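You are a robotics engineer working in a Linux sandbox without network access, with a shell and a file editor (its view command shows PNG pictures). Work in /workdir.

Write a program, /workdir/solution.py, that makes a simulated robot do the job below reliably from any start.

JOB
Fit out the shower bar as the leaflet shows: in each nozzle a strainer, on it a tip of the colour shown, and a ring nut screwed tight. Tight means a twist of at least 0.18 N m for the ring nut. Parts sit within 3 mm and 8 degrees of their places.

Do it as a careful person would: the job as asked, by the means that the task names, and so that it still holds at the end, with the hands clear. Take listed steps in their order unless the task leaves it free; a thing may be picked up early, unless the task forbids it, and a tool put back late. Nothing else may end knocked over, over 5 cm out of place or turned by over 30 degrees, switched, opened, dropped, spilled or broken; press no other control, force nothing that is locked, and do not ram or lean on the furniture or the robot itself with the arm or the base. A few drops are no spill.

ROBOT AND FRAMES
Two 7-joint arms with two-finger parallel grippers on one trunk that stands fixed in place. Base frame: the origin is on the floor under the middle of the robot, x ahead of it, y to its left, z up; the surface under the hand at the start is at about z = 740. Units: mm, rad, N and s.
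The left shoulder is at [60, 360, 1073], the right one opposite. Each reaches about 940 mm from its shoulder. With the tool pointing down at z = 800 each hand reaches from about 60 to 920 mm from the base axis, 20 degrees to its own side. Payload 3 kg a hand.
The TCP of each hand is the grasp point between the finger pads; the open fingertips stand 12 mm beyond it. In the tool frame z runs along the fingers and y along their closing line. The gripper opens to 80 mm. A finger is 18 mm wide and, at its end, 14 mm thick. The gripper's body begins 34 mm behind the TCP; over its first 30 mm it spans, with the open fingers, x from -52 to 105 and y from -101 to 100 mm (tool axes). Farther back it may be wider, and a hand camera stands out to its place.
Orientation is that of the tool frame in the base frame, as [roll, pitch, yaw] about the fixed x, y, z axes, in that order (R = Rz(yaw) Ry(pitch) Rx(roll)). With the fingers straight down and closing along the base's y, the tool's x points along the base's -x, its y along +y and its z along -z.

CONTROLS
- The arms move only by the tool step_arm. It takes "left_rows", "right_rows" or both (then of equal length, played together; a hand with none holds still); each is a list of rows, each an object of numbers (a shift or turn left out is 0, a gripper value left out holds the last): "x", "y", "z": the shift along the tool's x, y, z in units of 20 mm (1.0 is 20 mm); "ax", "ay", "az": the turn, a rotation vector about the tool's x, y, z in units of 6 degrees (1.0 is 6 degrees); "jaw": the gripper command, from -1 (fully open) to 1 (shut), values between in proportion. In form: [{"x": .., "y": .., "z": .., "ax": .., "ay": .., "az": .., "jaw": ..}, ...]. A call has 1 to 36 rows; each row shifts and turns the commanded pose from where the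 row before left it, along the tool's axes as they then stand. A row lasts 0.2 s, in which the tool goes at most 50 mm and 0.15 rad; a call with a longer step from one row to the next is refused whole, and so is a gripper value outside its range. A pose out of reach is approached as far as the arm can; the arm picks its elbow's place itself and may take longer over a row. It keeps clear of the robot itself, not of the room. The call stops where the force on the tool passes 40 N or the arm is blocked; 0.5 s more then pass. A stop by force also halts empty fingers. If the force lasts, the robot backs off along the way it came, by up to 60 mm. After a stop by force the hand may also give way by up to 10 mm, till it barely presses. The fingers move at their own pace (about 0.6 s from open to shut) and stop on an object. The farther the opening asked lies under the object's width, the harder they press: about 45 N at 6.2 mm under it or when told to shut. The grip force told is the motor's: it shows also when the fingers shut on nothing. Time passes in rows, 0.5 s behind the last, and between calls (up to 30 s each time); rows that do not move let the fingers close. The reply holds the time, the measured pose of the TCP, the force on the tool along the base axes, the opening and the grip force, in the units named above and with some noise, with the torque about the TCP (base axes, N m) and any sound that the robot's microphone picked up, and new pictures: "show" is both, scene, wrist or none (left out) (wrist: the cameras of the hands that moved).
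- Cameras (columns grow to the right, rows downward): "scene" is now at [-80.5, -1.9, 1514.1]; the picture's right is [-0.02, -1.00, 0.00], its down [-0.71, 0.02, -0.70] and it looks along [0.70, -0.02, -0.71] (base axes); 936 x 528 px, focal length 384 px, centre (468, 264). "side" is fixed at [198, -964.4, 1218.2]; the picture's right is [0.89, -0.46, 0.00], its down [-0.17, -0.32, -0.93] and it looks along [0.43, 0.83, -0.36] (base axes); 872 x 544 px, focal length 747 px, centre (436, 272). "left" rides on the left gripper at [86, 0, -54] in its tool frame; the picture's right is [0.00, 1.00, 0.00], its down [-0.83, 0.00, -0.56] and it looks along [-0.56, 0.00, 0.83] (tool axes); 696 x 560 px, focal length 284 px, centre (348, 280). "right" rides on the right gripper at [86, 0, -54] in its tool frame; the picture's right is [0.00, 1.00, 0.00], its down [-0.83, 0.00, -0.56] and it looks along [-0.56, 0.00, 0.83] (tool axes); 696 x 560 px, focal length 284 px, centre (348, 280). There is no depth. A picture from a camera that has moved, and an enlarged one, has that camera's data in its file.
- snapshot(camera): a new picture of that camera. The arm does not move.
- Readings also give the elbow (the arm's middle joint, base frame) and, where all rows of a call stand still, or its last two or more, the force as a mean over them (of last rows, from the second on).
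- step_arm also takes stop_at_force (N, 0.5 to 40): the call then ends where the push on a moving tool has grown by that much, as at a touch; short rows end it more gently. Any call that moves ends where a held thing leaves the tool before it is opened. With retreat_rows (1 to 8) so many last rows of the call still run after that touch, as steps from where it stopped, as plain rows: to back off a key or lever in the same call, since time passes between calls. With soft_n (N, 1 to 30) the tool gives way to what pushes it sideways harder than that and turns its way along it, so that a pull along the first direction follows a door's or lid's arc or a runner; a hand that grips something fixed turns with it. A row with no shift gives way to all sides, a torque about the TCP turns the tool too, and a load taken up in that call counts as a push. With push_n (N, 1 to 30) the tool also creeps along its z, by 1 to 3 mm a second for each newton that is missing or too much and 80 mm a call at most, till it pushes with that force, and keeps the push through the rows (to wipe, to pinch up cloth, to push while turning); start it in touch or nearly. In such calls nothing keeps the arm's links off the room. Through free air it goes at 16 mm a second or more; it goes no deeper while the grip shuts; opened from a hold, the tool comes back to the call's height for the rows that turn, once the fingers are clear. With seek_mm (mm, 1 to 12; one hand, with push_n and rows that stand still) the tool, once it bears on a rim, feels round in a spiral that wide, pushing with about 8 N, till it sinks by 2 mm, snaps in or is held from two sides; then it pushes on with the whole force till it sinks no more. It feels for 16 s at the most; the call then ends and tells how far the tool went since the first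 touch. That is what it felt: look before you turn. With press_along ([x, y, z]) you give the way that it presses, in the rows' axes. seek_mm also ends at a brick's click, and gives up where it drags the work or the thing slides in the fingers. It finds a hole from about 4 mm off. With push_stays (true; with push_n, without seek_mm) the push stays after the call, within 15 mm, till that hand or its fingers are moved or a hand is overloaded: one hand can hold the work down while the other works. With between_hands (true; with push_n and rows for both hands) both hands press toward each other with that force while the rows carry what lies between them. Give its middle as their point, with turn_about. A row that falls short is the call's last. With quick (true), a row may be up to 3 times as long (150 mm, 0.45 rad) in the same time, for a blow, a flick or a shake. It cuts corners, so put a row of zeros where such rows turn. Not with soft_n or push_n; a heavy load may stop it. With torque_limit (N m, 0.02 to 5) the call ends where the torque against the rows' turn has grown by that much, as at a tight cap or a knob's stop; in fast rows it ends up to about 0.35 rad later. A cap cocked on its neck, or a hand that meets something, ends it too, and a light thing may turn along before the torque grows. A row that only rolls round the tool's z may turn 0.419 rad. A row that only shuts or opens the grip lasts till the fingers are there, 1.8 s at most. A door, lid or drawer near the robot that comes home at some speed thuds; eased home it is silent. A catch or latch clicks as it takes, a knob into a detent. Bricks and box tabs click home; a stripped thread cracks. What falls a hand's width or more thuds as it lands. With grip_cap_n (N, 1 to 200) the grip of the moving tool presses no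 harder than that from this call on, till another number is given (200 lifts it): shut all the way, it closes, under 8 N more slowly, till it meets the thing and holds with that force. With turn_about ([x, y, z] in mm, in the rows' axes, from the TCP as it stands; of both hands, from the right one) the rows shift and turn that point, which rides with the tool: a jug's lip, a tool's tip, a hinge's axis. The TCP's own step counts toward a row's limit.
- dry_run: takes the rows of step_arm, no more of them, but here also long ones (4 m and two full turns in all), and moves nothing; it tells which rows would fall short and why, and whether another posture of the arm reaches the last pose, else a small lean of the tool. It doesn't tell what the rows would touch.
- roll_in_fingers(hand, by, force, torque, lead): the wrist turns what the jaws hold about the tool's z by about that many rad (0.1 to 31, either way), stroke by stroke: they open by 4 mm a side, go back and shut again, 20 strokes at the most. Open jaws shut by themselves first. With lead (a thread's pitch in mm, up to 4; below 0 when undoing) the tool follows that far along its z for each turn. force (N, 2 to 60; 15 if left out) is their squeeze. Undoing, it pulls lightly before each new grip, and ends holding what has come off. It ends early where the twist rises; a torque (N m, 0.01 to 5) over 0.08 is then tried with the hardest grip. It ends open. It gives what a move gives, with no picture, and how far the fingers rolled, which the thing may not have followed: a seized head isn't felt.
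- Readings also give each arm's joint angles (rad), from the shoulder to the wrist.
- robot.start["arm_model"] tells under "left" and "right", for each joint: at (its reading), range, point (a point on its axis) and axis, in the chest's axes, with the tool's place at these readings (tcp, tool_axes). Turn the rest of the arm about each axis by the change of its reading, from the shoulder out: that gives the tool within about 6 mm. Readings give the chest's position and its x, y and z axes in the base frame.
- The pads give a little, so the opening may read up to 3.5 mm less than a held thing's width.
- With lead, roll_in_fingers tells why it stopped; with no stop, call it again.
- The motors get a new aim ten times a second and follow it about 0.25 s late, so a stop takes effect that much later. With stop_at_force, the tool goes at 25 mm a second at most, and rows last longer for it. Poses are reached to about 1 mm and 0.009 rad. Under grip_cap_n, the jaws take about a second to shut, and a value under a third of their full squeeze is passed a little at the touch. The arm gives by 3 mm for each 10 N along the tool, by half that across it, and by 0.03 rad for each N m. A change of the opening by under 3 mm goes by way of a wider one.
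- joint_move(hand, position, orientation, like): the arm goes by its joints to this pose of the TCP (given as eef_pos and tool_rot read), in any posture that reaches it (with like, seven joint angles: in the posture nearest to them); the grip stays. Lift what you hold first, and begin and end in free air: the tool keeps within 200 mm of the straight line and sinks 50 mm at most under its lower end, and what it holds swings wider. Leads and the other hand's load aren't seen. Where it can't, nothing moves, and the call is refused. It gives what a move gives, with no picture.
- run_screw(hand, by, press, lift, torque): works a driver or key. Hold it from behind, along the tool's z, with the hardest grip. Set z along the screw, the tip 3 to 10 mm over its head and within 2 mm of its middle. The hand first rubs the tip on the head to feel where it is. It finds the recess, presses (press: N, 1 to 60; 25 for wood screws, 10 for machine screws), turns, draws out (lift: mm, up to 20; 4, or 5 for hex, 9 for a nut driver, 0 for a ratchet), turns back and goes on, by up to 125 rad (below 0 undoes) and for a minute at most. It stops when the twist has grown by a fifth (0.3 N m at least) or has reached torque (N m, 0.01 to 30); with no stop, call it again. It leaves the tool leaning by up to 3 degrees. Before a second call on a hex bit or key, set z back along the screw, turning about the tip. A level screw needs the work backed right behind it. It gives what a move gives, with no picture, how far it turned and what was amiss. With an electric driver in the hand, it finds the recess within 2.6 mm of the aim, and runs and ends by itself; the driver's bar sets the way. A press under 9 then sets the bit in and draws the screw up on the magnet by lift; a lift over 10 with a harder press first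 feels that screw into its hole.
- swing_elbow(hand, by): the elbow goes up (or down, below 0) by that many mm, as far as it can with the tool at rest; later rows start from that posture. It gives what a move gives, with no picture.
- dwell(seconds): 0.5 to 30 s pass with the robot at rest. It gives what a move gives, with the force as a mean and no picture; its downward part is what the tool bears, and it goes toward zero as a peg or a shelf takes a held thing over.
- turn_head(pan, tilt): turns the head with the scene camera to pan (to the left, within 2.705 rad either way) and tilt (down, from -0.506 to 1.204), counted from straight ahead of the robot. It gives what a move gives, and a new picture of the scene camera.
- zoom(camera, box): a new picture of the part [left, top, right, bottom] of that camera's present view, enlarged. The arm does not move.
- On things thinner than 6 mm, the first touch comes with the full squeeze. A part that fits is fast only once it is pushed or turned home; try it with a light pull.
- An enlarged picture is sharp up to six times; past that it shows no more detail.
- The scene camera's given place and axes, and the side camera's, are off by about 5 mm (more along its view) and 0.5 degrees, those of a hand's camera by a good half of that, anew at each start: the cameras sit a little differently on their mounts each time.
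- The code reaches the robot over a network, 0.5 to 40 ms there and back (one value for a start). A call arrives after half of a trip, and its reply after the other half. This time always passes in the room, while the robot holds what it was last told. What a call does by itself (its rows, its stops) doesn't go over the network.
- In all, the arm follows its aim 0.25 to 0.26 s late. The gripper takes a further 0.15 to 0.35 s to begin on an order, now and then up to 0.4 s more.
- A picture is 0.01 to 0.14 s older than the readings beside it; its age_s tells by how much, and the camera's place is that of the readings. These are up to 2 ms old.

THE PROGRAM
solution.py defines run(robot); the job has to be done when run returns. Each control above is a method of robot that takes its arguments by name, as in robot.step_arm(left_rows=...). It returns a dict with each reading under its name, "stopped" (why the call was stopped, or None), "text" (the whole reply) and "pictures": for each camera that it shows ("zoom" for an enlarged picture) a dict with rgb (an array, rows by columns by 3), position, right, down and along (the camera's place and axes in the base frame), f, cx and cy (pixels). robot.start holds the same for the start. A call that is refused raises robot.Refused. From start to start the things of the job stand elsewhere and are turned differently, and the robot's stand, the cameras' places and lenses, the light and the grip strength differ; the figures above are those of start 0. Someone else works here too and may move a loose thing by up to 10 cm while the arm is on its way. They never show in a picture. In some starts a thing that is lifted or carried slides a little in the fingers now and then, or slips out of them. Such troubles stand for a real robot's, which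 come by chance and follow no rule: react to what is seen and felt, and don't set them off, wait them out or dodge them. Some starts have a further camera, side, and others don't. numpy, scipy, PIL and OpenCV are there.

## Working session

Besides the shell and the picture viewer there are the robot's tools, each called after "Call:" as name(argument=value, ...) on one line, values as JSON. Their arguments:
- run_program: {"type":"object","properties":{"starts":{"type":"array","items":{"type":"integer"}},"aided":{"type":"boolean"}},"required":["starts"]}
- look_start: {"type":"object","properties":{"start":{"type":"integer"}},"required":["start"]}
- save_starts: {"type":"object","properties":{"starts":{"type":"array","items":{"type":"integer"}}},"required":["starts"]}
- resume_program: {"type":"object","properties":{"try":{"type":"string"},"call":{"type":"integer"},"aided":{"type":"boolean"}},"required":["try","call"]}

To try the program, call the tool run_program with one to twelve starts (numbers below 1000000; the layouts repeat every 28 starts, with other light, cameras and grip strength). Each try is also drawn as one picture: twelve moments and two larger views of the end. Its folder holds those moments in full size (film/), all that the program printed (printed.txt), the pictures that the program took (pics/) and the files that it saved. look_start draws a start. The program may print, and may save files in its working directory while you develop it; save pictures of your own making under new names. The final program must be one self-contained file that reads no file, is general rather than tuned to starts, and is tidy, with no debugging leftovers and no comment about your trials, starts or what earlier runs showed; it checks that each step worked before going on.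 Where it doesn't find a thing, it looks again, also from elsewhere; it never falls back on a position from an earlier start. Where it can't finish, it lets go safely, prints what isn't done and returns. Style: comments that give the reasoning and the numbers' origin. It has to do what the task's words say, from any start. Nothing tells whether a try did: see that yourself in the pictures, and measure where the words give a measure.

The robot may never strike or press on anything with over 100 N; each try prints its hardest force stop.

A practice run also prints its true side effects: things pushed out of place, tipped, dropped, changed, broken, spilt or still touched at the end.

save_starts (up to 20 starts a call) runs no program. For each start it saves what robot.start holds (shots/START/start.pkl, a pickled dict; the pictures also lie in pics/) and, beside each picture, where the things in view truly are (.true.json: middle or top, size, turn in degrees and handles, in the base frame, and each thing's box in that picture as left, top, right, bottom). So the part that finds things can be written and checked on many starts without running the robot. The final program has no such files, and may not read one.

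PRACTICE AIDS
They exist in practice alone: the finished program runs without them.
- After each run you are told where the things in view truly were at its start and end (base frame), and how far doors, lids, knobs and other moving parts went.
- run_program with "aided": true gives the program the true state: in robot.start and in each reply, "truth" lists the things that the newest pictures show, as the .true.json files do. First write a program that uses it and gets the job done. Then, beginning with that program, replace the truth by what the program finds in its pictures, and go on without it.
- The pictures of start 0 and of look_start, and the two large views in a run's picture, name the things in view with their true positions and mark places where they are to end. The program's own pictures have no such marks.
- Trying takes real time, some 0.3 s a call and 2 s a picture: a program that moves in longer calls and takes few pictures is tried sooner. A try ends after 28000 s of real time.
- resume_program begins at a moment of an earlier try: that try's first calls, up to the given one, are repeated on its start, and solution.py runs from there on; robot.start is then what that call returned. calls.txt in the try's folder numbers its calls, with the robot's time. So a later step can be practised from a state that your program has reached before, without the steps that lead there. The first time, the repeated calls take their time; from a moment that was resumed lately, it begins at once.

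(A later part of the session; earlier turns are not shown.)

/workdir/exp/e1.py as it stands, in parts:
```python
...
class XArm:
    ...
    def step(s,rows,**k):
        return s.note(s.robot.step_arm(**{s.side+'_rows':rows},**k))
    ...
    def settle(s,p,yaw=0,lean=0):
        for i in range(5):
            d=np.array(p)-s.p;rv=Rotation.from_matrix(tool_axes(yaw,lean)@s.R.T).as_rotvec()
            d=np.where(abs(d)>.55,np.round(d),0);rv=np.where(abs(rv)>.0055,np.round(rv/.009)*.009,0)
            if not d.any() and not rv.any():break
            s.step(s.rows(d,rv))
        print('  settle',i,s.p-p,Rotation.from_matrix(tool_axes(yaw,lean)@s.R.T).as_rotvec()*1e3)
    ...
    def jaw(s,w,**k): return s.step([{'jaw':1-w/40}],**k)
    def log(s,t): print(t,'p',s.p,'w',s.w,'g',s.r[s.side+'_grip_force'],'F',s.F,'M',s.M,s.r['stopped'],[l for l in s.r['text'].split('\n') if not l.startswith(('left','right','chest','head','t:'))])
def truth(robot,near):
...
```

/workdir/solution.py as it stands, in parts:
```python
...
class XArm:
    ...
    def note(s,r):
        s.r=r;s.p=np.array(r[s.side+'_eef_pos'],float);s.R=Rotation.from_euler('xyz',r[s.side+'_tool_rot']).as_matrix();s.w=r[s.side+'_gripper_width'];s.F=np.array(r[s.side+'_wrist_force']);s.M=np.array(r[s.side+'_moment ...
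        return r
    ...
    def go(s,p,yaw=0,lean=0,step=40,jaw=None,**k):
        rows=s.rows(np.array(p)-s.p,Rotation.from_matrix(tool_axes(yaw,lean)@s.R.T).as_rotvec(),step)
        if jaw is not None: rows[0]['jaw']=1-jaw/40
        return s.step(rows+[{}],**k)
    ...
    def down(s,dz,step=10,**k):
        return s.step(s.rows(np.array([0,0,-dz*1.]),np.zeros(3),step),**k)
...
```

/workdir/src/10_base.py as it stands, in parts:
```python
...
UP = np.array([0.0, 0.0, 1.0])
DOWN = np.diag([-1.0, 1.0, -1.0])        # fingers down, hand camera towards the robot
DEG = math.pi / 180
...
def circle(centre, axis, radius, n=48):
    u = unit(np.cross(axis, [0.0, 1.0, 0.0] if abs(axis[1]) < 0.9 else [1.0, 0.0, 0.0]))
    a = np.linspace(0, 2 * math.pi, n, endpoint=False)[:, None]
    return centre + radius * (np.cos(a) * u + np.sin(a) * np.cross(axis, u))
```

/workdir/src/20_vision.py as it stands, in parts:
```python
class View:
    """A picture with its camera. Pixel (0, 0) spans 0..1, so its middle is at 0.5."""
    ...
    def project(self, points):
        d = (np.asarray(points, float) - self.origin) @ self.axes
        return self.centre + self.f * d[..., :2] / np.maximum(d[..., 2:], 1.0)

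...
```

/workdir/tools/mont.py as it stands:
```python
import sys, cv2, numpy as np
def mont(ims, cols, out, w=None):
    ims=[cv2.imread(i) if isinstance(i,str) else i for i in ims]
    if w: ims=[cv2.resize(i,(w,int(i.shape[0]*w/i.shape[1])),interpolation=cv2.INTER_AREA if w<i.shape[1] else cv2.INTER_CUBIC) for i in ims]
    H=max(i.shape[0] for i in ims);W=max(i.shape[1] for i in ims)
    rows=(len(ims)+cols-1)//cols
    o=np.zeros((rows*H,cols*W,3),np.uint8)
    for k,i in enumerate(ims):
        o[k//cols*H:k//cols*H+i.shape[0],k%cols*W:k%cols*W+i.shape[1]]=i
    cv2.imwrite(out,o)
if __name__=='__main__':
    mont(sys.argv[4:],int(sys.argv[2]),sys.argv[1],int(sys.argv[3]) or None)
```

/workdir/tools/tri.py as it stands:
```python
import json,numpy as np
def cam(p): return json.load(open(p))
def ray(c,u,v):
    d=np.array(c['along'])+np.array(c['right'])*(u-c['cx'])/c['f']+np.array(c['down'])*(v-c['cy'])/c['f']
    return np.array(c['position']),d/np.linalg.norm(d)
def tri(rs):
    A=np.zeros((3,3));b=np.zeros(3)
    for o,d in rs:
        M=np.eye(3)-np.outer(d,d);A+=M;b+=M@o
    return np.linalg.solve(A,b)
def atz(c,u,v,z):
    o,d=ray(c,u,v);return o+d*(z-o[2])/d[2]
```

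View /workdir/tmp/a.jpg

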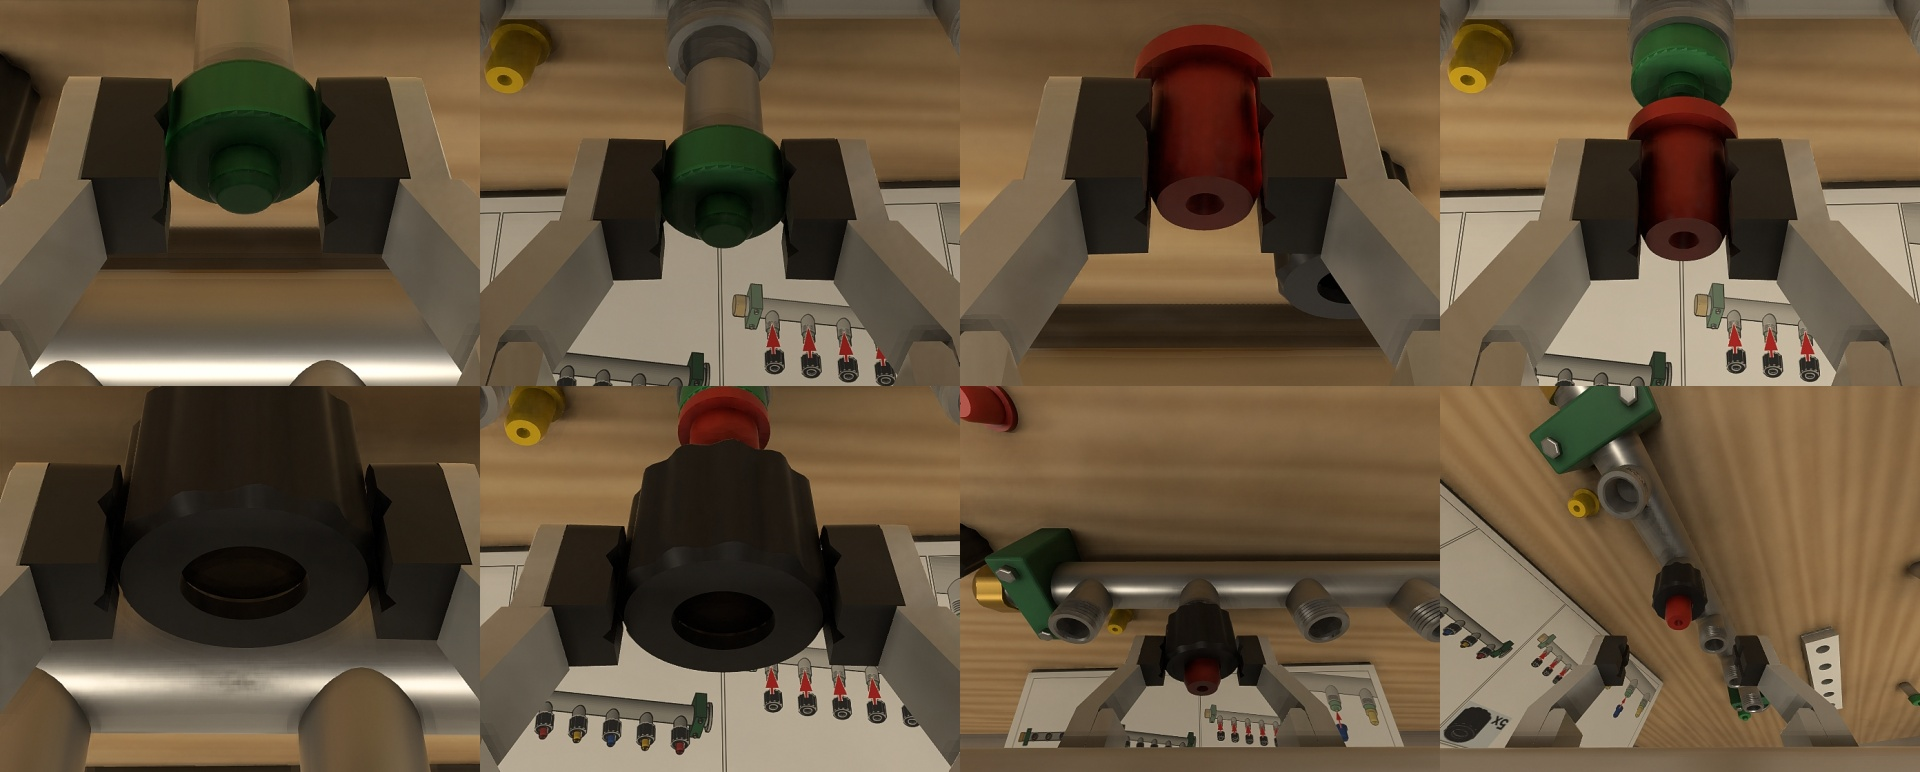

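```bash
cd /workdir; sed -n '1,/^def run/p' exp/e1.py | head -n -1 > exp/x.py; sed -i "s/\[l for l in s.r\['text'\].split('\\\\n') if not l.startswith(('left','right','chest','head','t:'))\])/[l[:150] for l in s.r['text'].split('\\\\n') if not l.startswith(('left','right','chest','head','t:','stopped'))],s.r['t'])/; s/s.M,s.r\['stopped'\],/s.M,(s.r['stopped'] or '')[:110],/" exp/x.py; cat > exp/e2.py <<'E'
def nut(A,near):
    for t in A.r.get('truth',[]):
        if t['name']=='ring nut' and np.linalg.norm(np.array(t['centre'][:2])-near[:2])<25: print('   truth',t['centre'],t['tilt'],t['yaw'],t['foot_top_z'])
def run(robot):
    A=XArm(robot,'right')
    N=np.array([770.6,-140,808.4])
    A.jaw(46);A.log('open');nut(A,N)
    P=np.array([N[0],N[1],827.])
    yaw=0
    def roll(a,step=.41,**k):
        n=int(math.ceil(abs(a)/step));return A.step([{'az':a/n/(6*DEG)}]*n,**k)
    roll(-1.6);A.settle(P,1.6);
    for s in range(6):
        A.jaw(0,grip_cap_n=15);A.log('shut');nut(A,N)
        for k in range(2):
            n=4
            A.step([{'az':1.6/n/(6*DEG),'z':.5/n/20}]*n,torque_limit=.15);A.log('turn %.2f'%Rotation.from_matrix(A.R@DOWN.T).as_rotvec()[2]);nut(A,N)
            if A.r['stopped']:break
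        if A.r['stopped']:break
        A.jaw(46);roll(-3.2);P[2]-=1;A.settle(P,1.6)
    A.jaw(46);A.log('open');A.jaw(0,grip_cap_n=60);A.log('shut')
    for k in range(22):
        roll(.012);A.log('turn %.3f'%Rotation.from_matrix(A.R@DOWN.T).as_rotvec()[2]);nut(A,N)
    A.jaw(46);A.log('open');nut(A,N)
E
cat src/10_base.py src/20_vision.py exp/x.py exp/e2.py > solution.py
```

```text
(no output)
```

Call:
resume_program(try="runs/006_start0", call=81, aided=true)

```text
start 0: the program ran to its end; ended at 136 s after 57 calls; force stops 0; side effects: none; picture: runs/007_start0/film.png
truly, at the start (base frame, mm): nozzle strainer middle [534.0, 267.0, 758.0], turned 77.0 degrees; nozzle tip middle [669.0, -251.0, 751.0], turned 43.0 degrees; nozzle strainer middle [805.0, 192.0, 758.0], turned 105.0 degrees; nozzle tip middle [822.0, -215.0, 751.0], turned 76.0 degrees; nozzle strainer middle [721.0, 179.0, 758.0], turned 11.0 degrees; nozzle tip middle [561.0, -183.0, 751.0], turned 93.0 degrees; nozzle strainer middle [632.0, -23.0, 758.0], turned -17.0 degrees; nozzle tip middle [583.0, -389.0, 751.0], turned -26.0 degrees; nozzle strainer middle [555.0, -9.0, 758.0], turned -176.0 degrees; nozzle tip middle [612.0, -130.0, 751.0], turned 180.0 degrees; ring nut middle [745.0, -536.0, 753.0], turned 43.0 degrees; ring nut middle [505.0, -113.0, 753.0], turned -178.0 degrees; ring nut middle [694.0, -93.0, 753.0], turned 174.0 degrees; ring nut middle [750.0, -319.0, 753.0], turned 160.0 degrees; ring nut middle [662.0, -372.0, 753.0], turned -31.0 degrees; strainer holder middle [660.0, 165.0, 747.0], turned -90.0 degrees
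truly, at the end (base frame, mm): nozzle strainer middle [534.0, 267.0, 758.0], turned 77.0 degrees; nozzle tip middle [669.0, -251.0, 751.0], turned 43.0 degrees; nozzle strainer middle [805.0, 192.0, 758.0], turned 105.0 degrees; nozzle tip middle [822.0, -215.0, 751.0], turned 76.0 degrees; nozzle strainer middle [721.0, 179.0, 758.0], turned 11.0 degrees; nozzle tip middle [561.0, -183.0, 751.0], turned 93.0 degrees; nozzle strainer middle [771.0, -139.0, 804.0], turned -19.0 degrees; nozzle tip middle [583.0, -389.0, 751.0], turned -26.0 degrees; nozzle strainer middle [555.0, -9.0, 758.0], turned -176.0 degrees; nozzle tip middle [770.0, -140.0, 828.0], turned 171.0 degrees; ring nut middle [745.0, -536.0, 753.0], turned 43.0 degrees; ring nut middle [505.0, -113.0, 753.0], turned -178.0 degrees; ring nut middle [770.0, -140.0, 812.0], turned -179.0 degrees; ring nut middle [750.0, -319.0, 753.0], turned 160.0 degrees; ring nut middle [662.0, -372.0, 753.0], turned -31.0 degrees; leaflet middle [1007.0, -137.0, 873.0], turned -88.0 degrees
rn -1.528 p [ 770.3 -141.1  823.4] w 34.8 g 44.8 F [-3.7 -1.   1.2] M [ 0.03 -0.06  0.24]  [] 124.9
   truth [770.0, -140.0, 812.0] 0 -178.0 [799.0, 824.0]
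turn -1.538 p [ 770.3 -141.1  823.4] w 34.8 g 44.7 F [-3.7 -1.8  0.5] M [ 0.05 -0.06  0.23]  [] 125.6
   truth [770.0, -140.0, 812.0] 0 -178.0 [799.0, 824.0]
turn -1.552 p [ 770.2 -141.1  823.4] w 34.8 g 44.3 F [-1.3  1.4  0.2] M [0.03 0.03 0.35]  [] 126.3
   truth [770.0, -140.0, 812.0] 0 -179.0 [799.0, 824.0]
turn -1.554 p [ 770.2 -141.1  823.4] w 34.8 g 44.7 F [-0.2  0.2 -0.2] M [0.04 0.01 0.45]  [] 127.0
   truth [770.0, -140.0, 812.0] 0 -179.0 [799.0, 824.0]
turn -1.561 p [ 770.2 -141.   823.4] w 34.9 g 44.9 F [-0.2  0.4  0. ] M [ 0.01 -0.04  0.74]  [] 127.7
   truth [770.0, -140.0, 812.0] 0 -179.0 [799.0, 824.0]
turn -1.571 p [ 770.2 -140.8  823.4] w 34.9 g 44.2 F [-1.4 -0.4  0.5] M [-0.03 -0.06  0.87]  [] 128.4
   truth [770.0, -140.0, 812.0] 0 -179.0 [799.0, 824.0]
turn -1.582 p [ 770.2 -140.7  823.4] w 34.9 g 44.9 F [-0.2  0.4 -0.1] M [-0.02  0.01  0.91]  [] 129.1
   truth [770.0, -140.0, 812.0] 0 -179.0 [799.0, 824.0]
turn -1.590 p [ 770.2 -140.7  823.4] w 34.9 g 44.7 F [-0.5  1.8  0.1] M [0.02 0.01 0.94]  [] 129.8
   truth [770.0, -140.0, 812.0] 0 -179.0 [799.0, 824.0]
turn -1.605 p [ 770.1 -141.   823.4] w 34.9 g 45.1 F [-0.5  0.3  1.2] M [0.01 0.03 0.96]  [] 130.5
   truth [770.0, -140.0, 812.0] 0 -179.0 [799.0, 824.0]
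turn -1.618 p [ 770.1 -140.8  823.4] w 34.8 g 45.0 F [0.4 0.  0.1] M [0.01 0.04 0.98]  [] 131.2
   truth [770.0, -140.0, 812.0] 0 -179.0 [799.0, 824.0]
turn -1.625 p [ 770.2 -140.9  823.4] w 35.1 g 45.2 F [-4.9 -0.2  0.5] M [ 0.03 -0.03  0.99]  [] 131.9
   truth [770.0, -140.0, 812.0] 0 -179.0 [799.0, 824.0]
turn -1.639 p [ 770.1 -141.1  823.4] w 35.4 g 45.0 F [-3.3 -1.4  1.6] M [ 0.02 -0.01  1.  ]  [] 132.6
   truth [770.0, -140.0, 812.0] 0 -179.0 [799.0, 824.0]
turn -1.655 p [ 770.1 -141.4  823.4] w 35.5 g 45.1 F [-5.1 -1.   1.4] M [ 0.02 -0.02  0.9 ]  [] 133.3
   truth [770.0, -140.0, 812.0] 0 -179.0 [799.0, 824.0]
turn -1.669 p [ 770.1 -141.4  823.4] w 35.1 g 45.1 F [-4.  -1.7  1.8] M [ 0.02 -0.03  0.86]  [] 134.0
   truth [770.0, -140.0, 812.0] 0 -179.0 [799.0, 824.0]
turn -1.678 p [ 770.  -141.3  823.2] w 35.1 g 44.9 F [-3.3 -1.9  1.2] M [ 0.02 -0.06  0.82]  [] 134.7
   truth [770.0, -140.0, 812.0] 0 -179.0 [799.0, 824.0]
open p [ 770.  -141.3  823.2] w 46.4 g 0.1 F [-0.6  0.3 -0.9] M [-0.01 -0.03  0.  ]  [] 136.2
   truth [770.0, -140.0, 812.0] 0 -179.0 [799.0, 824.0]
```

```bash
cd /workdir; d=$(ls -d runs/* | tail -1); cut -c1-260 $d/printed.txt | head -70
```

```text
open p [ 771.  -140.   828.1] w 46.7 g 0.0 F [-0.1  0.1  0.2] M [ 0.    0.   -0.02]  [] 78.6
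   truth [770.0, -140.0, 816.0] 0 -179.0 [803.0, 828.0]
  settle 3 [ 0.1  0.  -0.5] [1.9  3.65 1.4 ]
shut p [ 770.1 -140.   826.5] w 35.5 g 13.0 F [-3.6 -0.7  0.1] M [-0.02  0.02 -0.03]  [] 83.8
   truth [770.0, -140.0, 816.0] 0 -179.0 [803.0, 828.0]
turn -0.01 p [ 769.7 -139.6  826. ] w 35.5 g 12.7 F [-4.2  1.9  0.5] M [ 0.02  0.05 -0.02]  [] 85.1
   truth [770.0, -140.0, 815.0] 0 89.0 [802.0, 828.0]
turn -1.61 p [ 770.3 -139.6  825.4] w 35.5 g 13.0 F [-3.   2.4 -0.2] M [0.   0.04 0.01]  [] 86.4
   truth [770.0, -140.0, 815.0] 0 -2.0 [802.0, 827.0]
  settle 1 [-0.3  0.2 -0.2] [1.9  3.65 3.4 ]
shut p [ 770.  -139.7  825.9] w 35.5 g 13.6 F [-1.6  0.7 -1. ] M [-0.02  0.   -0.03]  [] 92.2
   truth [770.0, -140.0, 815.0] 0 -2.0 [802.0, 827.0]
turn -0.02 p [ 770.  -139.7  825.4] w 35.5 g 13.2 F [-0.7 -0.8 -0.2] M [-0.1   0.05 -0.03]  [] 93.5
   truth [770.0, -140.0, 814.0] 0 -94.0 [801.0, 827.0]
turn -1.62 p [ 770.1 -139.7  825.2] w 35.5 g 13.3 F [0.6 2.  0.9] M [ 0.04  0.12 -0.01]  [] 94.8
   truth [770.0, -140.0, 814.0] 0 174.0 [801.0, 826.0]
  settle 3 [-0.1  0.  -0.5] [ 3.95  1.71 -0.6 ]
shut p [ 770.2 -139.3  824.5] w 35.8 g 12.9 F [-3.7 -0.3  1. ] M [-0.02 -0.02 -0.04]  [] 101.6
   truth [770.0, -140.0, 814.0] 0 175.0 [801.0, 826.0]
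turn -0.01 p [ 770.7 -139.8  823.8] w 35.8 g 12.8 F [-4.9 -0.6  0. ] M [ 0.01 -0.01 -0.03]  [] 102.9
   truth [770.0, -140.0, 813.0] 0 83.0 [800.0, 826.0]
turn -1.61 p [ 770.1 -140.5  823.4] w 35.8 g 12.4 F [-5.8  0.   1. ] M [ 0.05 -0.14 -0.04]  [] 104.4
   truth [770.0, -140.0, 813.0] 0 -8.0 [800.0, 825.0]
  settle 4 [ 0.  -0.1  0.5] [ 0.11 -3.59 -2.59]
shut p [ 770.1 -140.   824.6] w 36.1 g 12.8 F [-4.3 -0.6 -0.5] M [-0.03 -0.02 -0.02]  [] 113.4
   truth [770.0, -140.0, 813.0] 0 -8.0 [800.0, 825.0]
turn -0.00 p [ 770.  -139.7  823.7] w 35.9 g 13.0 F [-3.5  1.1  0.6] M [-0.04 -0.02 -0.02]  [] 115.0
   truth [770.0, -140.0, 812.0] 0 -98.0 [799.0, 825.0]
turn -1.44 p [ 770.4 -141.   823.5] w 35.2 g 13.0 F [-2.1 -0.8 -0.1] M [ 0.   -0.05 -0.01] stopped in row 4 (right hand): the torque grew by the amount asked; the commanded pose is now the measured one [] 116.5
   truth [770.0, -140.0, 812.0] 0 -173.0 [799.0, 824.0]
open p [ 770.4 -141.1  823.6] w 46.2 g 0.0 F [-0.4 -0.2  1. ] M [ 0.03 -0.01  0.01]  [] 117.6
shut p [ 770.4 -141.1  823.5] w 34.8 g 44.9 F [-0.5  0.1 -0.1] M [ 0.03  0.   -0.01]  [] 119.3
turn -1.445 p [ 770.3 -141.1  823.5] w 34.8 g 45.5 F [-0.1  0.4  0.7] M [0.01 0.02 0.19]  [] 120.0
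   truth [770.0, -140.0, 812.0] 0 -173.0 [799.0, 824.0]
turn -1.456 p [ 770.3 -141.1  823.5] w 34.8 g 45.0 F [ 0.6 -0.5  0.4] M [-0.03 -0.01  0.25]  [] 120.7
   truth [770.0, -140.0, 812.0] 0 -174.0 [799.0, 824.0]
turn -1.466 p [ 770.3 -141.1  823.5] w 34.8 g 44.7 F [-0.3 -1.3  0.7] M [-0.04  0.    0.25]  [] 121.4
   truth [770.0, -140.0, 812.0] 0 -174.0 [799.0, 824.0]
turn -1.482 p [ 770.3 -141.1  823.5] w 34.8 g 45.0 F [0.6 0.5 0.6] M [-0.06  0.02  0.28]  [] 122.1
   truth [770.0, -140.0, 812.0] 0 -175.0 [799.0, 824.0]
turn -1.493 p [ 770.3 -141.1  823.5] w 34.8 g 44.9 F [-0.2 -0.5  1.1] M [0.02 0.02 0.28]  [] 122.8
   truth [770.0, -140.0, 812.0] 0 -176.0 [799.0, 824.0]
turn -1.503 p [ 770.3 -141.1  823.5] w 34.8 g 44.8 F [0.5 0.5 1.4] M [0.01 0.03 0.19]  [] 123.5
   truth [770.0, -140.0, 812.0] 0 -177.0 [799.0, 824.0]
turn -1.513 p [ 770.3 -141.1  823.5] w 34.8 g 44.8 F [-0.3 -0.4 -0.2] M [ 0.01 -0.03  0.23]  [] 124.2
   truth [770.0, -140.0, 812.0] 0 -177.0 [799.0, 824.0]
turn -1.528 p [ 770.3 -141.1  823.4] w 34.8 g 44.8 F [-3.7 -1.   1.2] M [ 0.03 -0.06  0.24]  [] 124.9
   truth [770.0, -140.0, 812.0] 0 -178.0 [799.0, 824.0]
turn -1.538 p [ 770.3 -141.1  823.4] w 34.8 g 44.7 F [-3.7 -1.8  0.5] M [ 0.05 -0.06  0.23]  [] 125.6
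   truth [770.0, -140.0, 812.0] 0 -178.0 [799.0, 824.0]
turn -1.552 p [ 770.2 -141.1  823.4] w 34.8 g 44.3 F [-1.3  1.4  0.2] M [0.03 0.03 0.35]  [] 126.3
   truth [770.0, -140.0, 812.0] 0 -179.0 [799.0, 824.0]
turn -1.554 p [ 770.2 -141.1  823.4] w 34.8 g 44.7 F [-0.2  0.2 -0.2] M [0.04 0.01 0.45]  [] 127.0
   truth [770.0, -140.0, 812.0] 0 -179.0 [799.0, 824.0]
turn -1.561 p [ 770.2 -141.   823.4] w 34.9 g 44.9 F [-0.2  0.4  0. ] M [ 0.01 -0.04  0.74]  [] 127.7
   truth [770.0, -140.0, 812.0] 0 -179.0 [799.0, 824.0]
turn -1.571 p [ 770.2 -140.8  823.4] w 34.9 g 44.2 F [-1.4 -0.4  0.5] M [-0.03 -0.06  0.87]  [] 128.4
   truth [770.0, -140.0, 812.0] 0 -179.0 [799.0, 824.0]
turn -1.582 p [ 770.2 -140.7  823.4] w 34.9 g 44.9 F [-0.2  0.4 -0.1] M [-0.02  0.01  0.91]  [] 129.1
   truth [770.0, -140.0, 812.0] 0 -179.0 [799.0, 824.0]
turn -1.590 p [ 770.2 -140.7  823.4] w 34.9 g 44.7 F [-0.5  1.8  0.1] M [0.02 0.01 0.94]  [] 129.8
   truth [770.0, -140.0, 812.0] 0 -179.0 [799.0, 824.0]
turn -1.605 p [ 770.1 -141.   823.4] w 34.9 g 45.1 F [-0.5  0.3  1.2] M [0.01 0.03 0.96]  [] 130.5
   truth [770.0, -140.0, 812.0] 0 -179.0 [799.0, 824.0]
turn -1.618 p [ 770.1 -140.8  823.4] w 34.8 g 45.0 F [0.4 0.  0.1] M [0.01 0.04 0.98]  [] 131.2
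   truth [770.0, -140.0, 812.0] 0 -179.0 [799.0, 824.0]
turn -1.625 p [ 770.2 -140.9  823.4] w 35.1 g 45.2 F [-4.9 -0.2  0.5] M [ 0.03 -0.03  0.99]  [] 131.9
   truth [770.0, -140.0, 812.0] 0 -179.0 [799.0, 824.0]
turn -1.639 p [ 770.1 -141.1  823.4] w 35.4 g 45.0 F [-3.3 -1.4  1.6] M [ 0.02 -0.01  1.  ]  [] 132.6
   truth [770.0, -140.0, 812.0] 0 -179.0 [799.0, 824.0]
```

```bash
cd /workdir; cat > exp/e3.py <<'E'
def run(robot):
    arms={h:XArm(robot,h) for h in('left','right')}
    T0=[t for t in robot.start['truth'] if t['name'] in('nozzle strainer','nozzle tip','ring nut')]
    hold=[t for t in robot.start['truth'] if 'holder' in t['name']][0]['centre']
    def free(t):
        c=np.array(t['centre'][:2])
        return c[0]<700 and c[1]<60 and all(t is u or abs(c[1]-u['centre'][1])>60 or abs(c[0]-u['centre'][0])>35 for u in T0) and (abs(c[0]-hold[0])>40 or abs(c[1]-hold[1])>165)
    todo=[t for t in T0 if free(t)]
    todo=(todo*4)[:9]
    A=arms['right'];arms['left'].note(robot.start)
    arms['left'].go([450,360,1050]);A.note(arms['left'].r)
    last={}
    def see(tag,name,near):
        ts=[t for t in A.r.get('truth',[]) if t['name']==name]
        if not ts: print(tag,'none');return None
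        t=min(ts,key=lambda t:np.linalg.norm(np.array(t['centre'])-near))
        return t
    for t0 in todo:
        name=t0['name'];P=np.array(t0['centre']);z={'nozzle strainer':773,'nozzle tip':760,'ring nut':762}[name];w={'ring nut':55}.get(name,40)
        A.go([P[0],P[1],830],jaw=w,show='wrist');t=see('',name,P)
        if np.linalg.norm(np.array(t['centre'])-P)>3 or t['tilt']>3: print('MOVED',name,P,t['centre'],t['tilt'],A.r['t']);t0['centre']=t['centre'];continue
        A.go([P[0],P[1],z],step=25);t=see('',name,P)
        if np.linalg.norm(np.array(t['centre'])-P)>3: print('MOVED late',name,P,t['centre'],A.r['t']);t0['centre']=t['centre'];A.down(-70,30);continue
        A.jaw(0,grip_cap_n=20);out=[];base=np.array(see('',name,P)['centre'])-A.p
        for q in([0,0,30],[0,0,110],[-100,-100,110],[0,0,110],[0,0,20]):
            A.go(np.array([P[0],P[1],z])+q);t=see('',name,A.p);d=np.array(t['centre'])-A.p-base
            out.append('.' if np.linalg.norm(d)<1.6 and t['tilt']<2 else '%s tilt %s w %s t %s %s'%(d.round(),t['tilt'],A.w,A.r['t'],A.r['stopped'] or ''))
        print(name,A.r['t'],*out)
        if A.w>5: A.down(20,5,stop_at_force=4)
        A.jaw(w);A.down(-70,30)
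E
cat src/10_base.py src/20_vision.py exp/x.py exp/e3.py > solution.py
```

```text
(no output)
```

Call:
run_program(starts=[1,2,4,5,6,9], aided=true)

```text
start 1: the program ran to its end; ended at 138 s after 99 calls; force stops 0; side effects: none; picture: runs/008_start1/film.png
truly, at the start (base frame, mm): nozzle strainer middle [718.0, 113.0, 758.0], turned -118.0 degrees; nozzle tip middle [628.0, -276.0, 751.0], turned -133.0 degrees; nozzle strainer middle [607.0, -137.0, 758.0], turned 107.0 degrees; nozzle tip middle [559.0, -74.0, 751.0], turned -8.0 degrees; nozzle strainer middle [646.0, -69.0, 758.0], turned -49.0 degrees; nozzle tip middle [681.0, -159.0, 751.0], turned 88.0 degrees; nozzle strainer middle [787.0, 129.0, 758.0], turned 69.0 degrees; nozzle tip middle [645.0, -576.0, 751.0], turned -178.0 degrees; nozzle strainer middle [706.0, -25.0, 758.0], turned 113.0 degrees; nozzle tip middle [716.0, -393.0, 751.0], turned 121.0 degrees; ring nut middle [601.0, -476.0, 753.0], turned 9.0 degrees; ring nut middle [692.0, -258.0, 753.0], turned 96.0 degrees; ring nut middle [664.0, -470.0, 753.0], turned 56.0 degrees; ring nut middle [508.0, -376.0, 753.0], turned 30.0 degrees; ring nut middle [801.0, -388.0, 753.0], turned 165.0 degrees; strainer holder middle [660.0, 115.0, 747.0], turned -90.0 degrees
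truly, at the end (base frame, mm): nozzle strainer middle [718.0, 113.0, 758.0], turned -118.0 degrees; nozzle tip middle [630.0, -278.0, 751.0], turned -134.0 degrees; nozzle strainer middle [606.0, -137.0, 758.0], turned 108.0 degrees; nozzle tip middle [559.0, -74.0, 751.0], turned -7.0 degrees; nozzle strainer middle [646.0, -69.0, 758.0], turned -46.0 degrees; nozzle tip middle [682.0, -159.0, 751.0], turned 89.0 degrees; nozzle strainer middle [787.0, 129.0, 758.0], turned 69.0 degrees; nozzle tip middle [644.0, -576.0, 751.0], turned -178.0 degrees; nozzle strainer middle [706.0, -25.0, 758.0], turned 113.0 degrees; nozzle tip middle [716.0, -393.0, 751.0], turned 121.0 degrees; ring nut middle [549.0, -514.0, 753.0], turned -122.0 degrees; ring nut middle [692.0, -265.0, 753.0], turned 96.0 degrees; ring nut middle [664.0, -469.0, 753.0], turned 57.0 degrees; ring nut middle [508.0, -376.0, 753.0], turned 30.0 degrees; ring nut middle [801.0, -388.0, 753.0], turned 165.0 degrees; strainer holder middle [660.0, 115.0, 747.0], turned -90.0 degrees
nozzle tip 14.3 . . . . .
nozzle strainer 29.0 . . . . .
nozzle tip 43.0 . . . . .
nozzle strainer 57.6 . . [ 0.  0. -2.] tilt 1 w 21.0 t 54.7  [ 1. -0. -2.] tilt 1 w 21.0 t 56.3  [ 0. -0. -2.] tilt 1 w 21.0 t 57.6 
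nozzle tip 72.7 . . . . .
nozzle tip 88.9 . . . . .
ring nut 103.8 . . [  48.   61. -111.] tilt 180 w 0.0 t 101.0 stopped in row 5 (right hand): the held thing left the tool; the commanded pose is now the measured one [  63.    5. -112.] tilt 0 w 0.0 t 102.5  [ 62.   6. -21.] tilt 0 w 0.0 t 103.8 
ring nut 117.8 . . . . .
ring nut 134.3 . . . . .

start 2: the program ran to its end; ended at 142 s after 100 calls; force stops 0; side effects: none; picture: runs/008_start2/film.png
truly, at the start (base frame, mm): nozzle strainer middle [776.0, 202.0, 758.0], turned -45.0 degrees; nozzle tip middle [540.0, 180.0, 751.0], turned -32.0 degrees; nozzle strainer middle [722.0, 168.0, 758.0], turned 45.0 degrees; nozzle tip middle [565.0, -136.0, 751.0], turned 68.0 degrees; nozzle strainer middle [623.0, 321.0, 758.0], turned 172.0 degrees; nozzle tip middle [663.0, -349.0, 751.0], turned -44.0 degrees; nozzle strainer middle [680.0, -163.0, 758.0], turned -14.0 degrees; nozzle tip middle [617.0, -67.0, 751.0], turned -114.0 degrees; nozzle strainer middle [628.0, 29.0, 758.0], turned -176.0 degrees; nozzle tip middle [747.0, -147.0, 751.0], turned 2.0 degrees; ring nut middle [714.0, -45.0, 753.0], turned 93.0 degrees; ring nut middle [776.0, -345.0, 753.0], turned 164.0 degrees; ring nut middle [577.0, -6.0, 753.0], turned 12.0 degrees; ring nut middle [715.0, -434.0, 753.0], turned 161.0 degrees; ring nut middle [612.0, -209.0, 753.0], turned -108.0 degrees; strainer holder middle [660.0, 165.0, 747.0], turned -90.0 degrees
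truly, at the end (base frame, mm): nozzle strainer middle [776.0, 202.0, 758.0], turned -45.0 degrees; nozzle tip middle [540.0, 180.0, 751.0], turned -32.0 degrees; nozzle strainer middle [722.0, 168.0, 758.0], turned 45.0 degrees; nozzle tip middle [564.0, -135.0, 751.0], turned 67.0 degrees; nozzle strainer middle [623.0, 321.0, 758.0], turned 172.0 degrees; nozzle tip middle [665.0, -350.0, 751.0], turned -44.0 degrees; nozzle strainer middle [680.0, -163.0, 758.0], turned -15.0 degrees; nozzle tip middle [618.0, -67.0, 751.0], turned -112.0 degrees; nozzle strainer middle [628.0, 29.0, 758.0], turned -176.0 degrees; nozzle tip middle [747.0, -147.0, 751.0], turned 2.0 degrees; ring nut middle [714.0, -45.0, 753.0], turned 93.0 degrees; ring nut middle [776.0, -345.0, 753.0], turned 164.0 degrees; ring nut middle [578.0, -5.0, 753.0], turned 12.0 degrees; ring nut middle [715.0, -434.0, 753.0], turned 161.0 degrees; ring nut middle [612.0, -209.0, 753.0], turned -108.0 degrees; leaflet middle [927.0, -75.0, 873.0], turned -86.0 degrees
nozzle tip 14.8 . . . . .
nozzle tip 30.4 . . . . .
nozzle strainer 45.4 . . . . .
nozzle tip 60.2 [ 0. -0.  0.] tilt 2 w 15.1 t 54.4  . [ 1. -0.  1.] tilt 2 w 15.1 t 57.4  . .
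ring nut 75.1 . . . . .
ring nut 90.1 . . . . .
nozzle tip 105.0 . . . . .
nozzle tip 122.3 . . . . .
nozzle strainer 138.2 . . . . .

start 4: the program ran to its end; ended at 146 s after 100 calls; force stops 0; side effects: none; picture: runs/008_start4/film.png
truly, at the start (base frame, mm): nozzle strainer middle [600.0, 239.0, 758.0], turned -69.0 degrees; nozzle tip middle [542.0, -426.0, 751.0], turned 33.0 degrees; nozzle strainer middle [676.0, -16.0, 758.0], turned 2.0 degrees; nozzle tip middle [756.0, 277.0, 751.0], turned 151.0 degrees; nozzle strainer middle [806.0, 171.0, 758.0], turned 169.0 degrees; nozzle tip middle [546.0, -24.0, 751.0], turned 140.0 degrees; nozzle strainer middle [556.0, 244.0, 758.0], turned -169.0 degrees; nozzle tip middle [736.0, -35.0, 751.0], turned -139.0 degrees; nozzle strainer middle [736.0, -188.0, 758.0], turned 45.0 degrees; nozzle tip middle [520.0, -176.0, 751.0], turned -38.0 degrees; ring nut middle [605.0, 10.0, 753.0], turned 122.0 degrees; ring nut middle [643.0, -281.0, 753.0], turned 36.0 degrees; ring nut middle [947.0, -316.0, 753.0], turned -109.0 degrees; ring nut middle [655.0, -514.0, 753.0], turned 24.0 degrees; ring nut middle [546.0, -248.0, 753.0], turned 180.0 degrees; strainer holder middle [660.0, 165.0, 747.0], turned -90.0 degrees
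truly, at the end (base frame, mm): nozzle strainer middle [600.0, 239.0, 758.0], turned -69.0 degrees; nozzle tip middle [541.0, -425.0, 751.0], turned 32.0 degrees; nozzle strainer middle [675.0, -16.0, 758.0], turned 2.0 degrees; nozzle tip middle [756.0, 277.0, 751.0], turned 151.0 degrees; nozzle strainer middle [806.0, 171.0, 758.0], turned 169.0 degrees; nozzle tip middle [548.0, -24.0, 751.0], turned 138.0 degrees; nozzle strainer middle [556.0, 244.0, 758.0], turned -169.0 degrees; nozzle tip middle [736.0, -35.0, 751.0], turned -139.0 degrees; nozzle strainer middle [736.0, -188.0, 758.0], turned 45.0 degrees; nozzle tip middle [517.0, -176.0, 751.0], turned -38.0 degrees; ring nut middle [606.0, 7.0, 753.0], turned 122.0 degrees; ring nut middle [642.0, -281.0, 753.0], turned 36.0 degrees; ring nut middle [947.0, -316.0, 753.0], turned -109.0 degrees; ring nut middle [655.0, -515.0, 753.0], turned 24.0 degrees; ring nut middle [547.0, -250.0, 753.0], turned -180.0 degrees; strainer holder middle [660.0, 165.0, 747.0], turned -90.0 degrees
nozzle tip 14.8 . . . . .
nozzle strainer 31.8 . . . . .
nozzle tip 46.9 . . . . .
nozzle tip 62.3 . . . . .
ring nut 77.8 . . . . .
ring nut 94.3 . . . . .
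ring nut 110.3 . . . . .
ring nut 126.1 . . . . .
nozzle tip 141.4 . . . . .

start 5: the program ran to its end; ended at 127 s after 90 calls; force stops 0; side effects: none; picture: runs/008_start5/film.png
truly, at the start (base frame, mm): nozzle strainer middle [723.0, -28.0, 758.0], turned 76.0 degrees; nozzle tip middle [697.0, -135.0, 751.0], turned -174.0 degrees; nozzle strainer middle [581.0, -24.0, 758.0], turned 135.0 degrees; nozzle tip middle [559.0, -170.0, 751.0], turned 58.0 degrees; nozzle strainer middle [734.0, 254.0, 758.0], turned 115.0 degrees; nozzle tip middle [760.0, -490.0, 751.0], turned -106.0 degrees; nozzle strainer middle [647.0, -116.0, 758.0], turned -37.0 degrees; nozzle tip middle [648.0, -59.0, 751.0], turned -14.0 degrees; nozzle strainer middle [856.0, 198.0, 758.0], turned -127.0 degrees; nozzle tip middle [819.0, -422.0, 751.0], turned 47.0 degrees; ring nut middle [824.0, -112.0, 753.0], turned -103.0 degrees; ring nut middle [673.0, -347.0, 753.0], turned 73.0 degrees; ring nut middle [560.0, -259.0, 753.0], turned 128.0 degrees; ring nut middle [684.0, -197.0, 753.0], turned -12.0 degrees; ring nut middle [825.0, -341.0, 753.0], turned 7.0 degrees; strainer holder middle [660.0, 115.0, 747.0], turned -90.0 degrees
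truly, at the end (base frame, mm): nozzle strainer middle [723.0, -28.0, 758.0], turned 76.0 degrees; nozzle tip middle [620.0, -173.0, 751.0], turned -171.0 degrees; nozzle strainer middle [581.0, -24.0, 758.0], turned 135.0 degrees; nozzle tip middle [560.0, -170.0, 751.0], turned 71.0 degrees; nozzle strainer middle [734.0, 254.0, 758.0], turned 115.0 degrees; nozzle tip middle [760.0, -490.0, 751.0], turned -106.0 degrees; nozzle strainer middle [647.0, -116.0, 758.0], turned -37.0 degrees; nozzle tip middle [648.0, -59.0, 751.0], turned -14.0 degrees; nozzle strainer middle [856.0, 198.0, 758.0], turned -127.0 degrees; nozzle tip middle [819.0, -422.0, 751.0], turned 47.0 degrees; ring nut middle [824.0, -112.0, 753.0], turned -103.0 degrees; ring nut middle [672.0, -347.0, 753.0], turned 67.0 degrees; ring nut middle [560.0, -252.0, 753.0], turned 128.0 degrees; ring nut middle [684.0, -198.0, 753.0], turned -11.0 degrees; ring nut middle [825.0, -341.0, 753.0], turned 7.0 degrees; strainer holder middle [660.0, 115.0, 747.0], turned -90.0 degrees
nozzle tip 15.3 . . . . .
nozzle strainer 30.2 . . . . .
nozzle tip 45.0 . . . . .
ring nut 61.9 . . . . .
ring nut 77.1 . . . . .
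ring nut 91.7 . . . . .
MOVED nozzle tip [ 697. -135.  751.] [620.0, -173.0, 751.0] 0 96.5
nozzle strainer 107.9 . . . . .
nozzle tip 123.7 . . . . .

start 6: the program ran to its end; ended at 142 s after 100 calls; force stops 0; side effects: none; picture: runs/008_start6/film.png
truly, at the start (base frame, mm): nozzle strainer middle [712.0, 163.0, 758.0], turned 169.0 degrees; nozzle tip middle [768.0, -296.0, 751.0], turned 76.0 degrees; nozzle strainer middle [707.0, -96.0, 758.0], turned 128.0 degrees; nozzle tip middle [475.0, 31.0, 751.0], turned 22.0 degrees; nozzle strainer middle [566.0, 91.0, 758.0], turned -168.0 degrees; nozzle tip middle [689.0, -139.0, 751.0], turned 102.0 degrees; nozzle strainer middle [660.0, -47.0, 758.0], turned 53.0 degrees; nozzle tip middle [592.0, -41.0, 751.0], turned -91.0 degrees; nozzle strainer middle [801.0, 208.0, 758.0], turned -97.0 degrees; nozzle tip middle [822.0, -113.0, 751.0], turned 24.0 degrees; ring nut middle [611.0, -440.0, 753.0], turned -24.0 degrees; ring nut middle [687.0, -191.0, 753.0], turned 162.0 degrees; ring nut middle [741.0, -396.0, 753.0], turned -4.0 degrees; ring nut middle [462.0, -101.0, 753.0], turned -173.0 degrees; ring nut middle [587.0, -286.0, 753.0], turned -152.0 degrees; strainer holder middle [660.0, 215.0, 747.0], turned -90.0 degrees
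truly, at the end (base frame, mm): nozzle strainer middle [712.0, 163.0, 758.0], turned 169.0 degrees; nozzle tip middle [768.0, -296.0, 751.0], turned 76.0 degrees; nozzle strainer middle [707.0, -96.0, 758.0], turned 128.0 degrees; nozzle tip middle [475.0, 29.0, 751.0], turned 22.0 degrees; nozzle strainer middle [566.0, 91.0, 758.0], turned -168.0 degrees; nozzle tip middle [689.0, -139.0, 751.0], turned 102.0 degrees; nozzle strainer middle [658.0, -46.0, 758.0], turned 46.0 degrees; nozzle tip middle [588.0, -41.0, 751.0], turned -91.0 degrees; nozzle strainer middle [801.0, 208.0, 758.0], turned -97.0 degrees; nozzle tip middle [822.0, -113.0, 751.0], turned 24.0 degrees; ring nut middle [614.0, -440.0, 753.0], turned -25.0 degrees; ring nut middle [687.0, -191.0, 753.0], turned 162.0 degrees; ring nut middle [741.0, -396.0, 753.0], turned -4.0 degrees; ring nut middle [459.0, -100.0, 753.0], turned 178.0 degrees; ring nut middle [586.0, -287.0, 753.0], turned -152.0 degrees; strainer holder middle [660.0, 215.0, 747.0], turned -90.0 degrees
nozzle tip 14.5 . . . . .
nozzle strainer 29.8 . . . . .
nozzle tip 45.1 . . . . .
ring nut 61.1 . . . . .
ring nut 77.3 . . . . .
ring nut 92.9 . . . . .
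nozzle tip 109.3 . . . . .
nozzle strainer 124.2 . . . . .
nozzle tip 138.4 . . . . .

start 9: the program ran to its end; ended at 113 s after 80 calls; force stops 0; side effects: none; picture: runs/008_start9/film.png
truly, at the start (base frame, mm): nozzle strainer middle [577.0, -134.0, 758.0], turned 144.0 degrees; nozzle tip middle [501.0, -45.0, 751.0], turned -99.0 degrees; nozzle strainer middle [602.0, -61.0, 758.0], turned 25.0 degrees; nozzle tip middle [680.0, -160.0, 751.0], turned -28.0 degrees; nozzle strainer middle [562.0, 124.0, 758.0], turned 65.0 degrees; nozzle tip middle [742.0, 10.0, 751.0], turned 149.0 degrees; nozzle strainer middle [728.0, 158.0, 758.0], turned -136.0 degrees; nozzle tip middle [611.0, -316.0, 751.0], turned -117.0 degrees; nozzle strainer middle [821.0, 20.0, 758.0], turned 45.0 degrees; nozzle tip middle [721.0, -188.0, 751.0], turned 167.0 degrees; ring nut middle [703.0, -60.0, 753.0], turned 25.0 degrees; ring nut middle [884.0, -423.0, 753.0], turned -13.0 degrees; ring nut middle [811.0, -190.0, 753.0], turned -115.0 degrees; ring nut middle [634.0, -252.0, 753.0], turned 58.0 degrees; ring nut middle [747.0, -575.0, 753.0], turned -88.0 degrees; strainer holder middle [660.0, 115.0, 747.0], turned -90.0 degrees
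truly, at the end (base frame, mm): nozzle strainer middle [544.0, -41.0, 758.0], turned 146.0 degrees; nozzle tip middle [501.0, -45.0, 751.0], turned -99.0 degrees; nozzle strainer middle [603.0, -61.0, 758.0], turned 25.0 degrees; nozzle tip middle [679.0, -161.0, 751.0], turned -28.0 degrees; nozzle strainer middle [562.0, 124.0, 758.0], turned 65.0 degrees; nozzle tip middle [742.0, 10.0, 751.0], turned 149.0 degrees; nozzle strainer middle [728.0, 158.0, 758.0], turned -136.0 degrees; nozzle tip middle [613.0, -316.0, 751.0], turned -117.0 degrees; nozzle strainer middle [821.0, 20.0, 758.0], turned 45.0 degrees; nozzle tip middle [721.0, -188.0, 751.0], turned 167.0 degrees; ring nut middle [703.0, -60.0, 753.0], turned 25.0 degrees; ring nut middle [884.0, -423.0, 753.0], turned -13.0 degrees; ring nut middle [811.0, -190.0, 753.0], turned -115.0 degrees; ring nut middle [635.0, -251.0, 753.0], turned 58.0 degrees; ring nut middle [747.0, -575.0, 753.0], turned -88.0 degrees; strainer holder middle [660.0, 115.0, 747.0], turned -90.0 degrees
MOVED nozzle strainer [ 577. -134.  758.] [558.0, -82.0, 758.0] 0 4.7
nozzle tip 16.6 . . . . .
nozzle strainer 31.4 . . . . .
nozzle tip 46.4 . . . . .
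nozzle tip 61.4 . . . . .
ring nut 76.3 . . . . .
MOVED nozzle strainer [558. -82. 758.] [544.0, -41.0, 758.0] 0 81.6
nozzle tip 94.1 . . . . .
nozzle strainer 108.9 . . . . .
```

```bash
cd /workdir; cat > tmp/ov.py <<'E'
import sys;sys.path.insert(0,'tools')
exec(open('src/10_base.py').read()+open('src/20_vision.py').read())
import json,itertools
from mont import mont
from tri import *
def load(p,mount=None):
    c=json.load(open(p+'.json'));c['rgb']=cv2.imread(p+'.png')[...,::-1];return View(c,None,mount)
M=np.array([[0,-.8267,-.5627],[1,0,0],[0,-.5627,.8267]])
mount=np.r_[M.T@[-2.15,-1.37,.48],M.T@np.radians([-.33,0,-.29])]
def hull(im,v,P,col=(0,255,0)):
    h=cv2.convexHull(v.project(P).astype(np.float32));cv2.polylines(im,[(h*16-8).astype(np.int32)],True,col,1,cv2.LINE_AA,4)
box=lambda x,y,z:np.array(list(itertools.product(x,y,z)),float)
C=np.array([770.75,-69.1,740.]);Y=np.array([0,1.,0])
ims=[]
for n,w in(('003_start0/pics/008_right',80),('003_start0/pics/010_right',80),('006_start0/pics/071_right',35.6),('006_start0/pics/107_right',55)):
    v=load('runs/'+n,mount);im=np.clip(v.rgb[...,::-1]*1.5,0,255).astype(np.uint8).copy()
    for s in(-1,1): hull(im,v,C+box((-32,32),(s*165,s*187),(0,48)))
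    hull(im,v,np.r_[circle(C+[0,-200,25],Y,16.8),circle(C+[0,200,25],Y,16.8)],(0,255,255))
    hull(im,v,np.r_[circle(C+[0,-200,25],Y,19),circle(C+[0,-218,25],Y,19)],(255,0,255))
    hull(im,v,np.r_[circle(C+[0,200,25],Y,25),circle(C+[0,206,25],Y,25)],(255,0,255))
    for k in range(-2,3): hull(im,v,np.r_[circle(C+[0,70*k,68.3],UP,13),circle(C+[0,70*k,35],UP,13)],(0,0,255))
    R=v.told_axes@M.T;p=v.told_origin-R@[86,0,-54]
    for s in(-1,1):
        hull(im,v,p+box((-9,9),(s*w/2,s*(w/2+14)),(-10,12))@R.T,(255,255,0))
        hull(im,v,p+np.r_[box((-9,9),(s*(w/2+4),s*(w/2+14)),(-3,)),box((-11,11),(s*(w/2+12),s*(w/2+27)),(-28,-34))]@R.T,(255,255,0))
    hull(im,v,p+box((-21,21),(-60,60),(-34,-60))@R.T,(255,255,0))
    ims.append(im)
mont(ims,2,'tmp/a.jpg')
s=cam('shots/0/pics/000_scene.json');d=cam('shots/0/pics/000_side.json')
o,r=ray(s,232,40);o2,r2=ray(d,474,100)
t=np.linalg.solve(np.c_[r[:2],-r2[:2]],(o2-o)[:2]);print('corner',o+r*t[0])
E
python3 tmp/ov.py
```

```text
corner [1134.17437716  632.13397841 1191.83434205]
```

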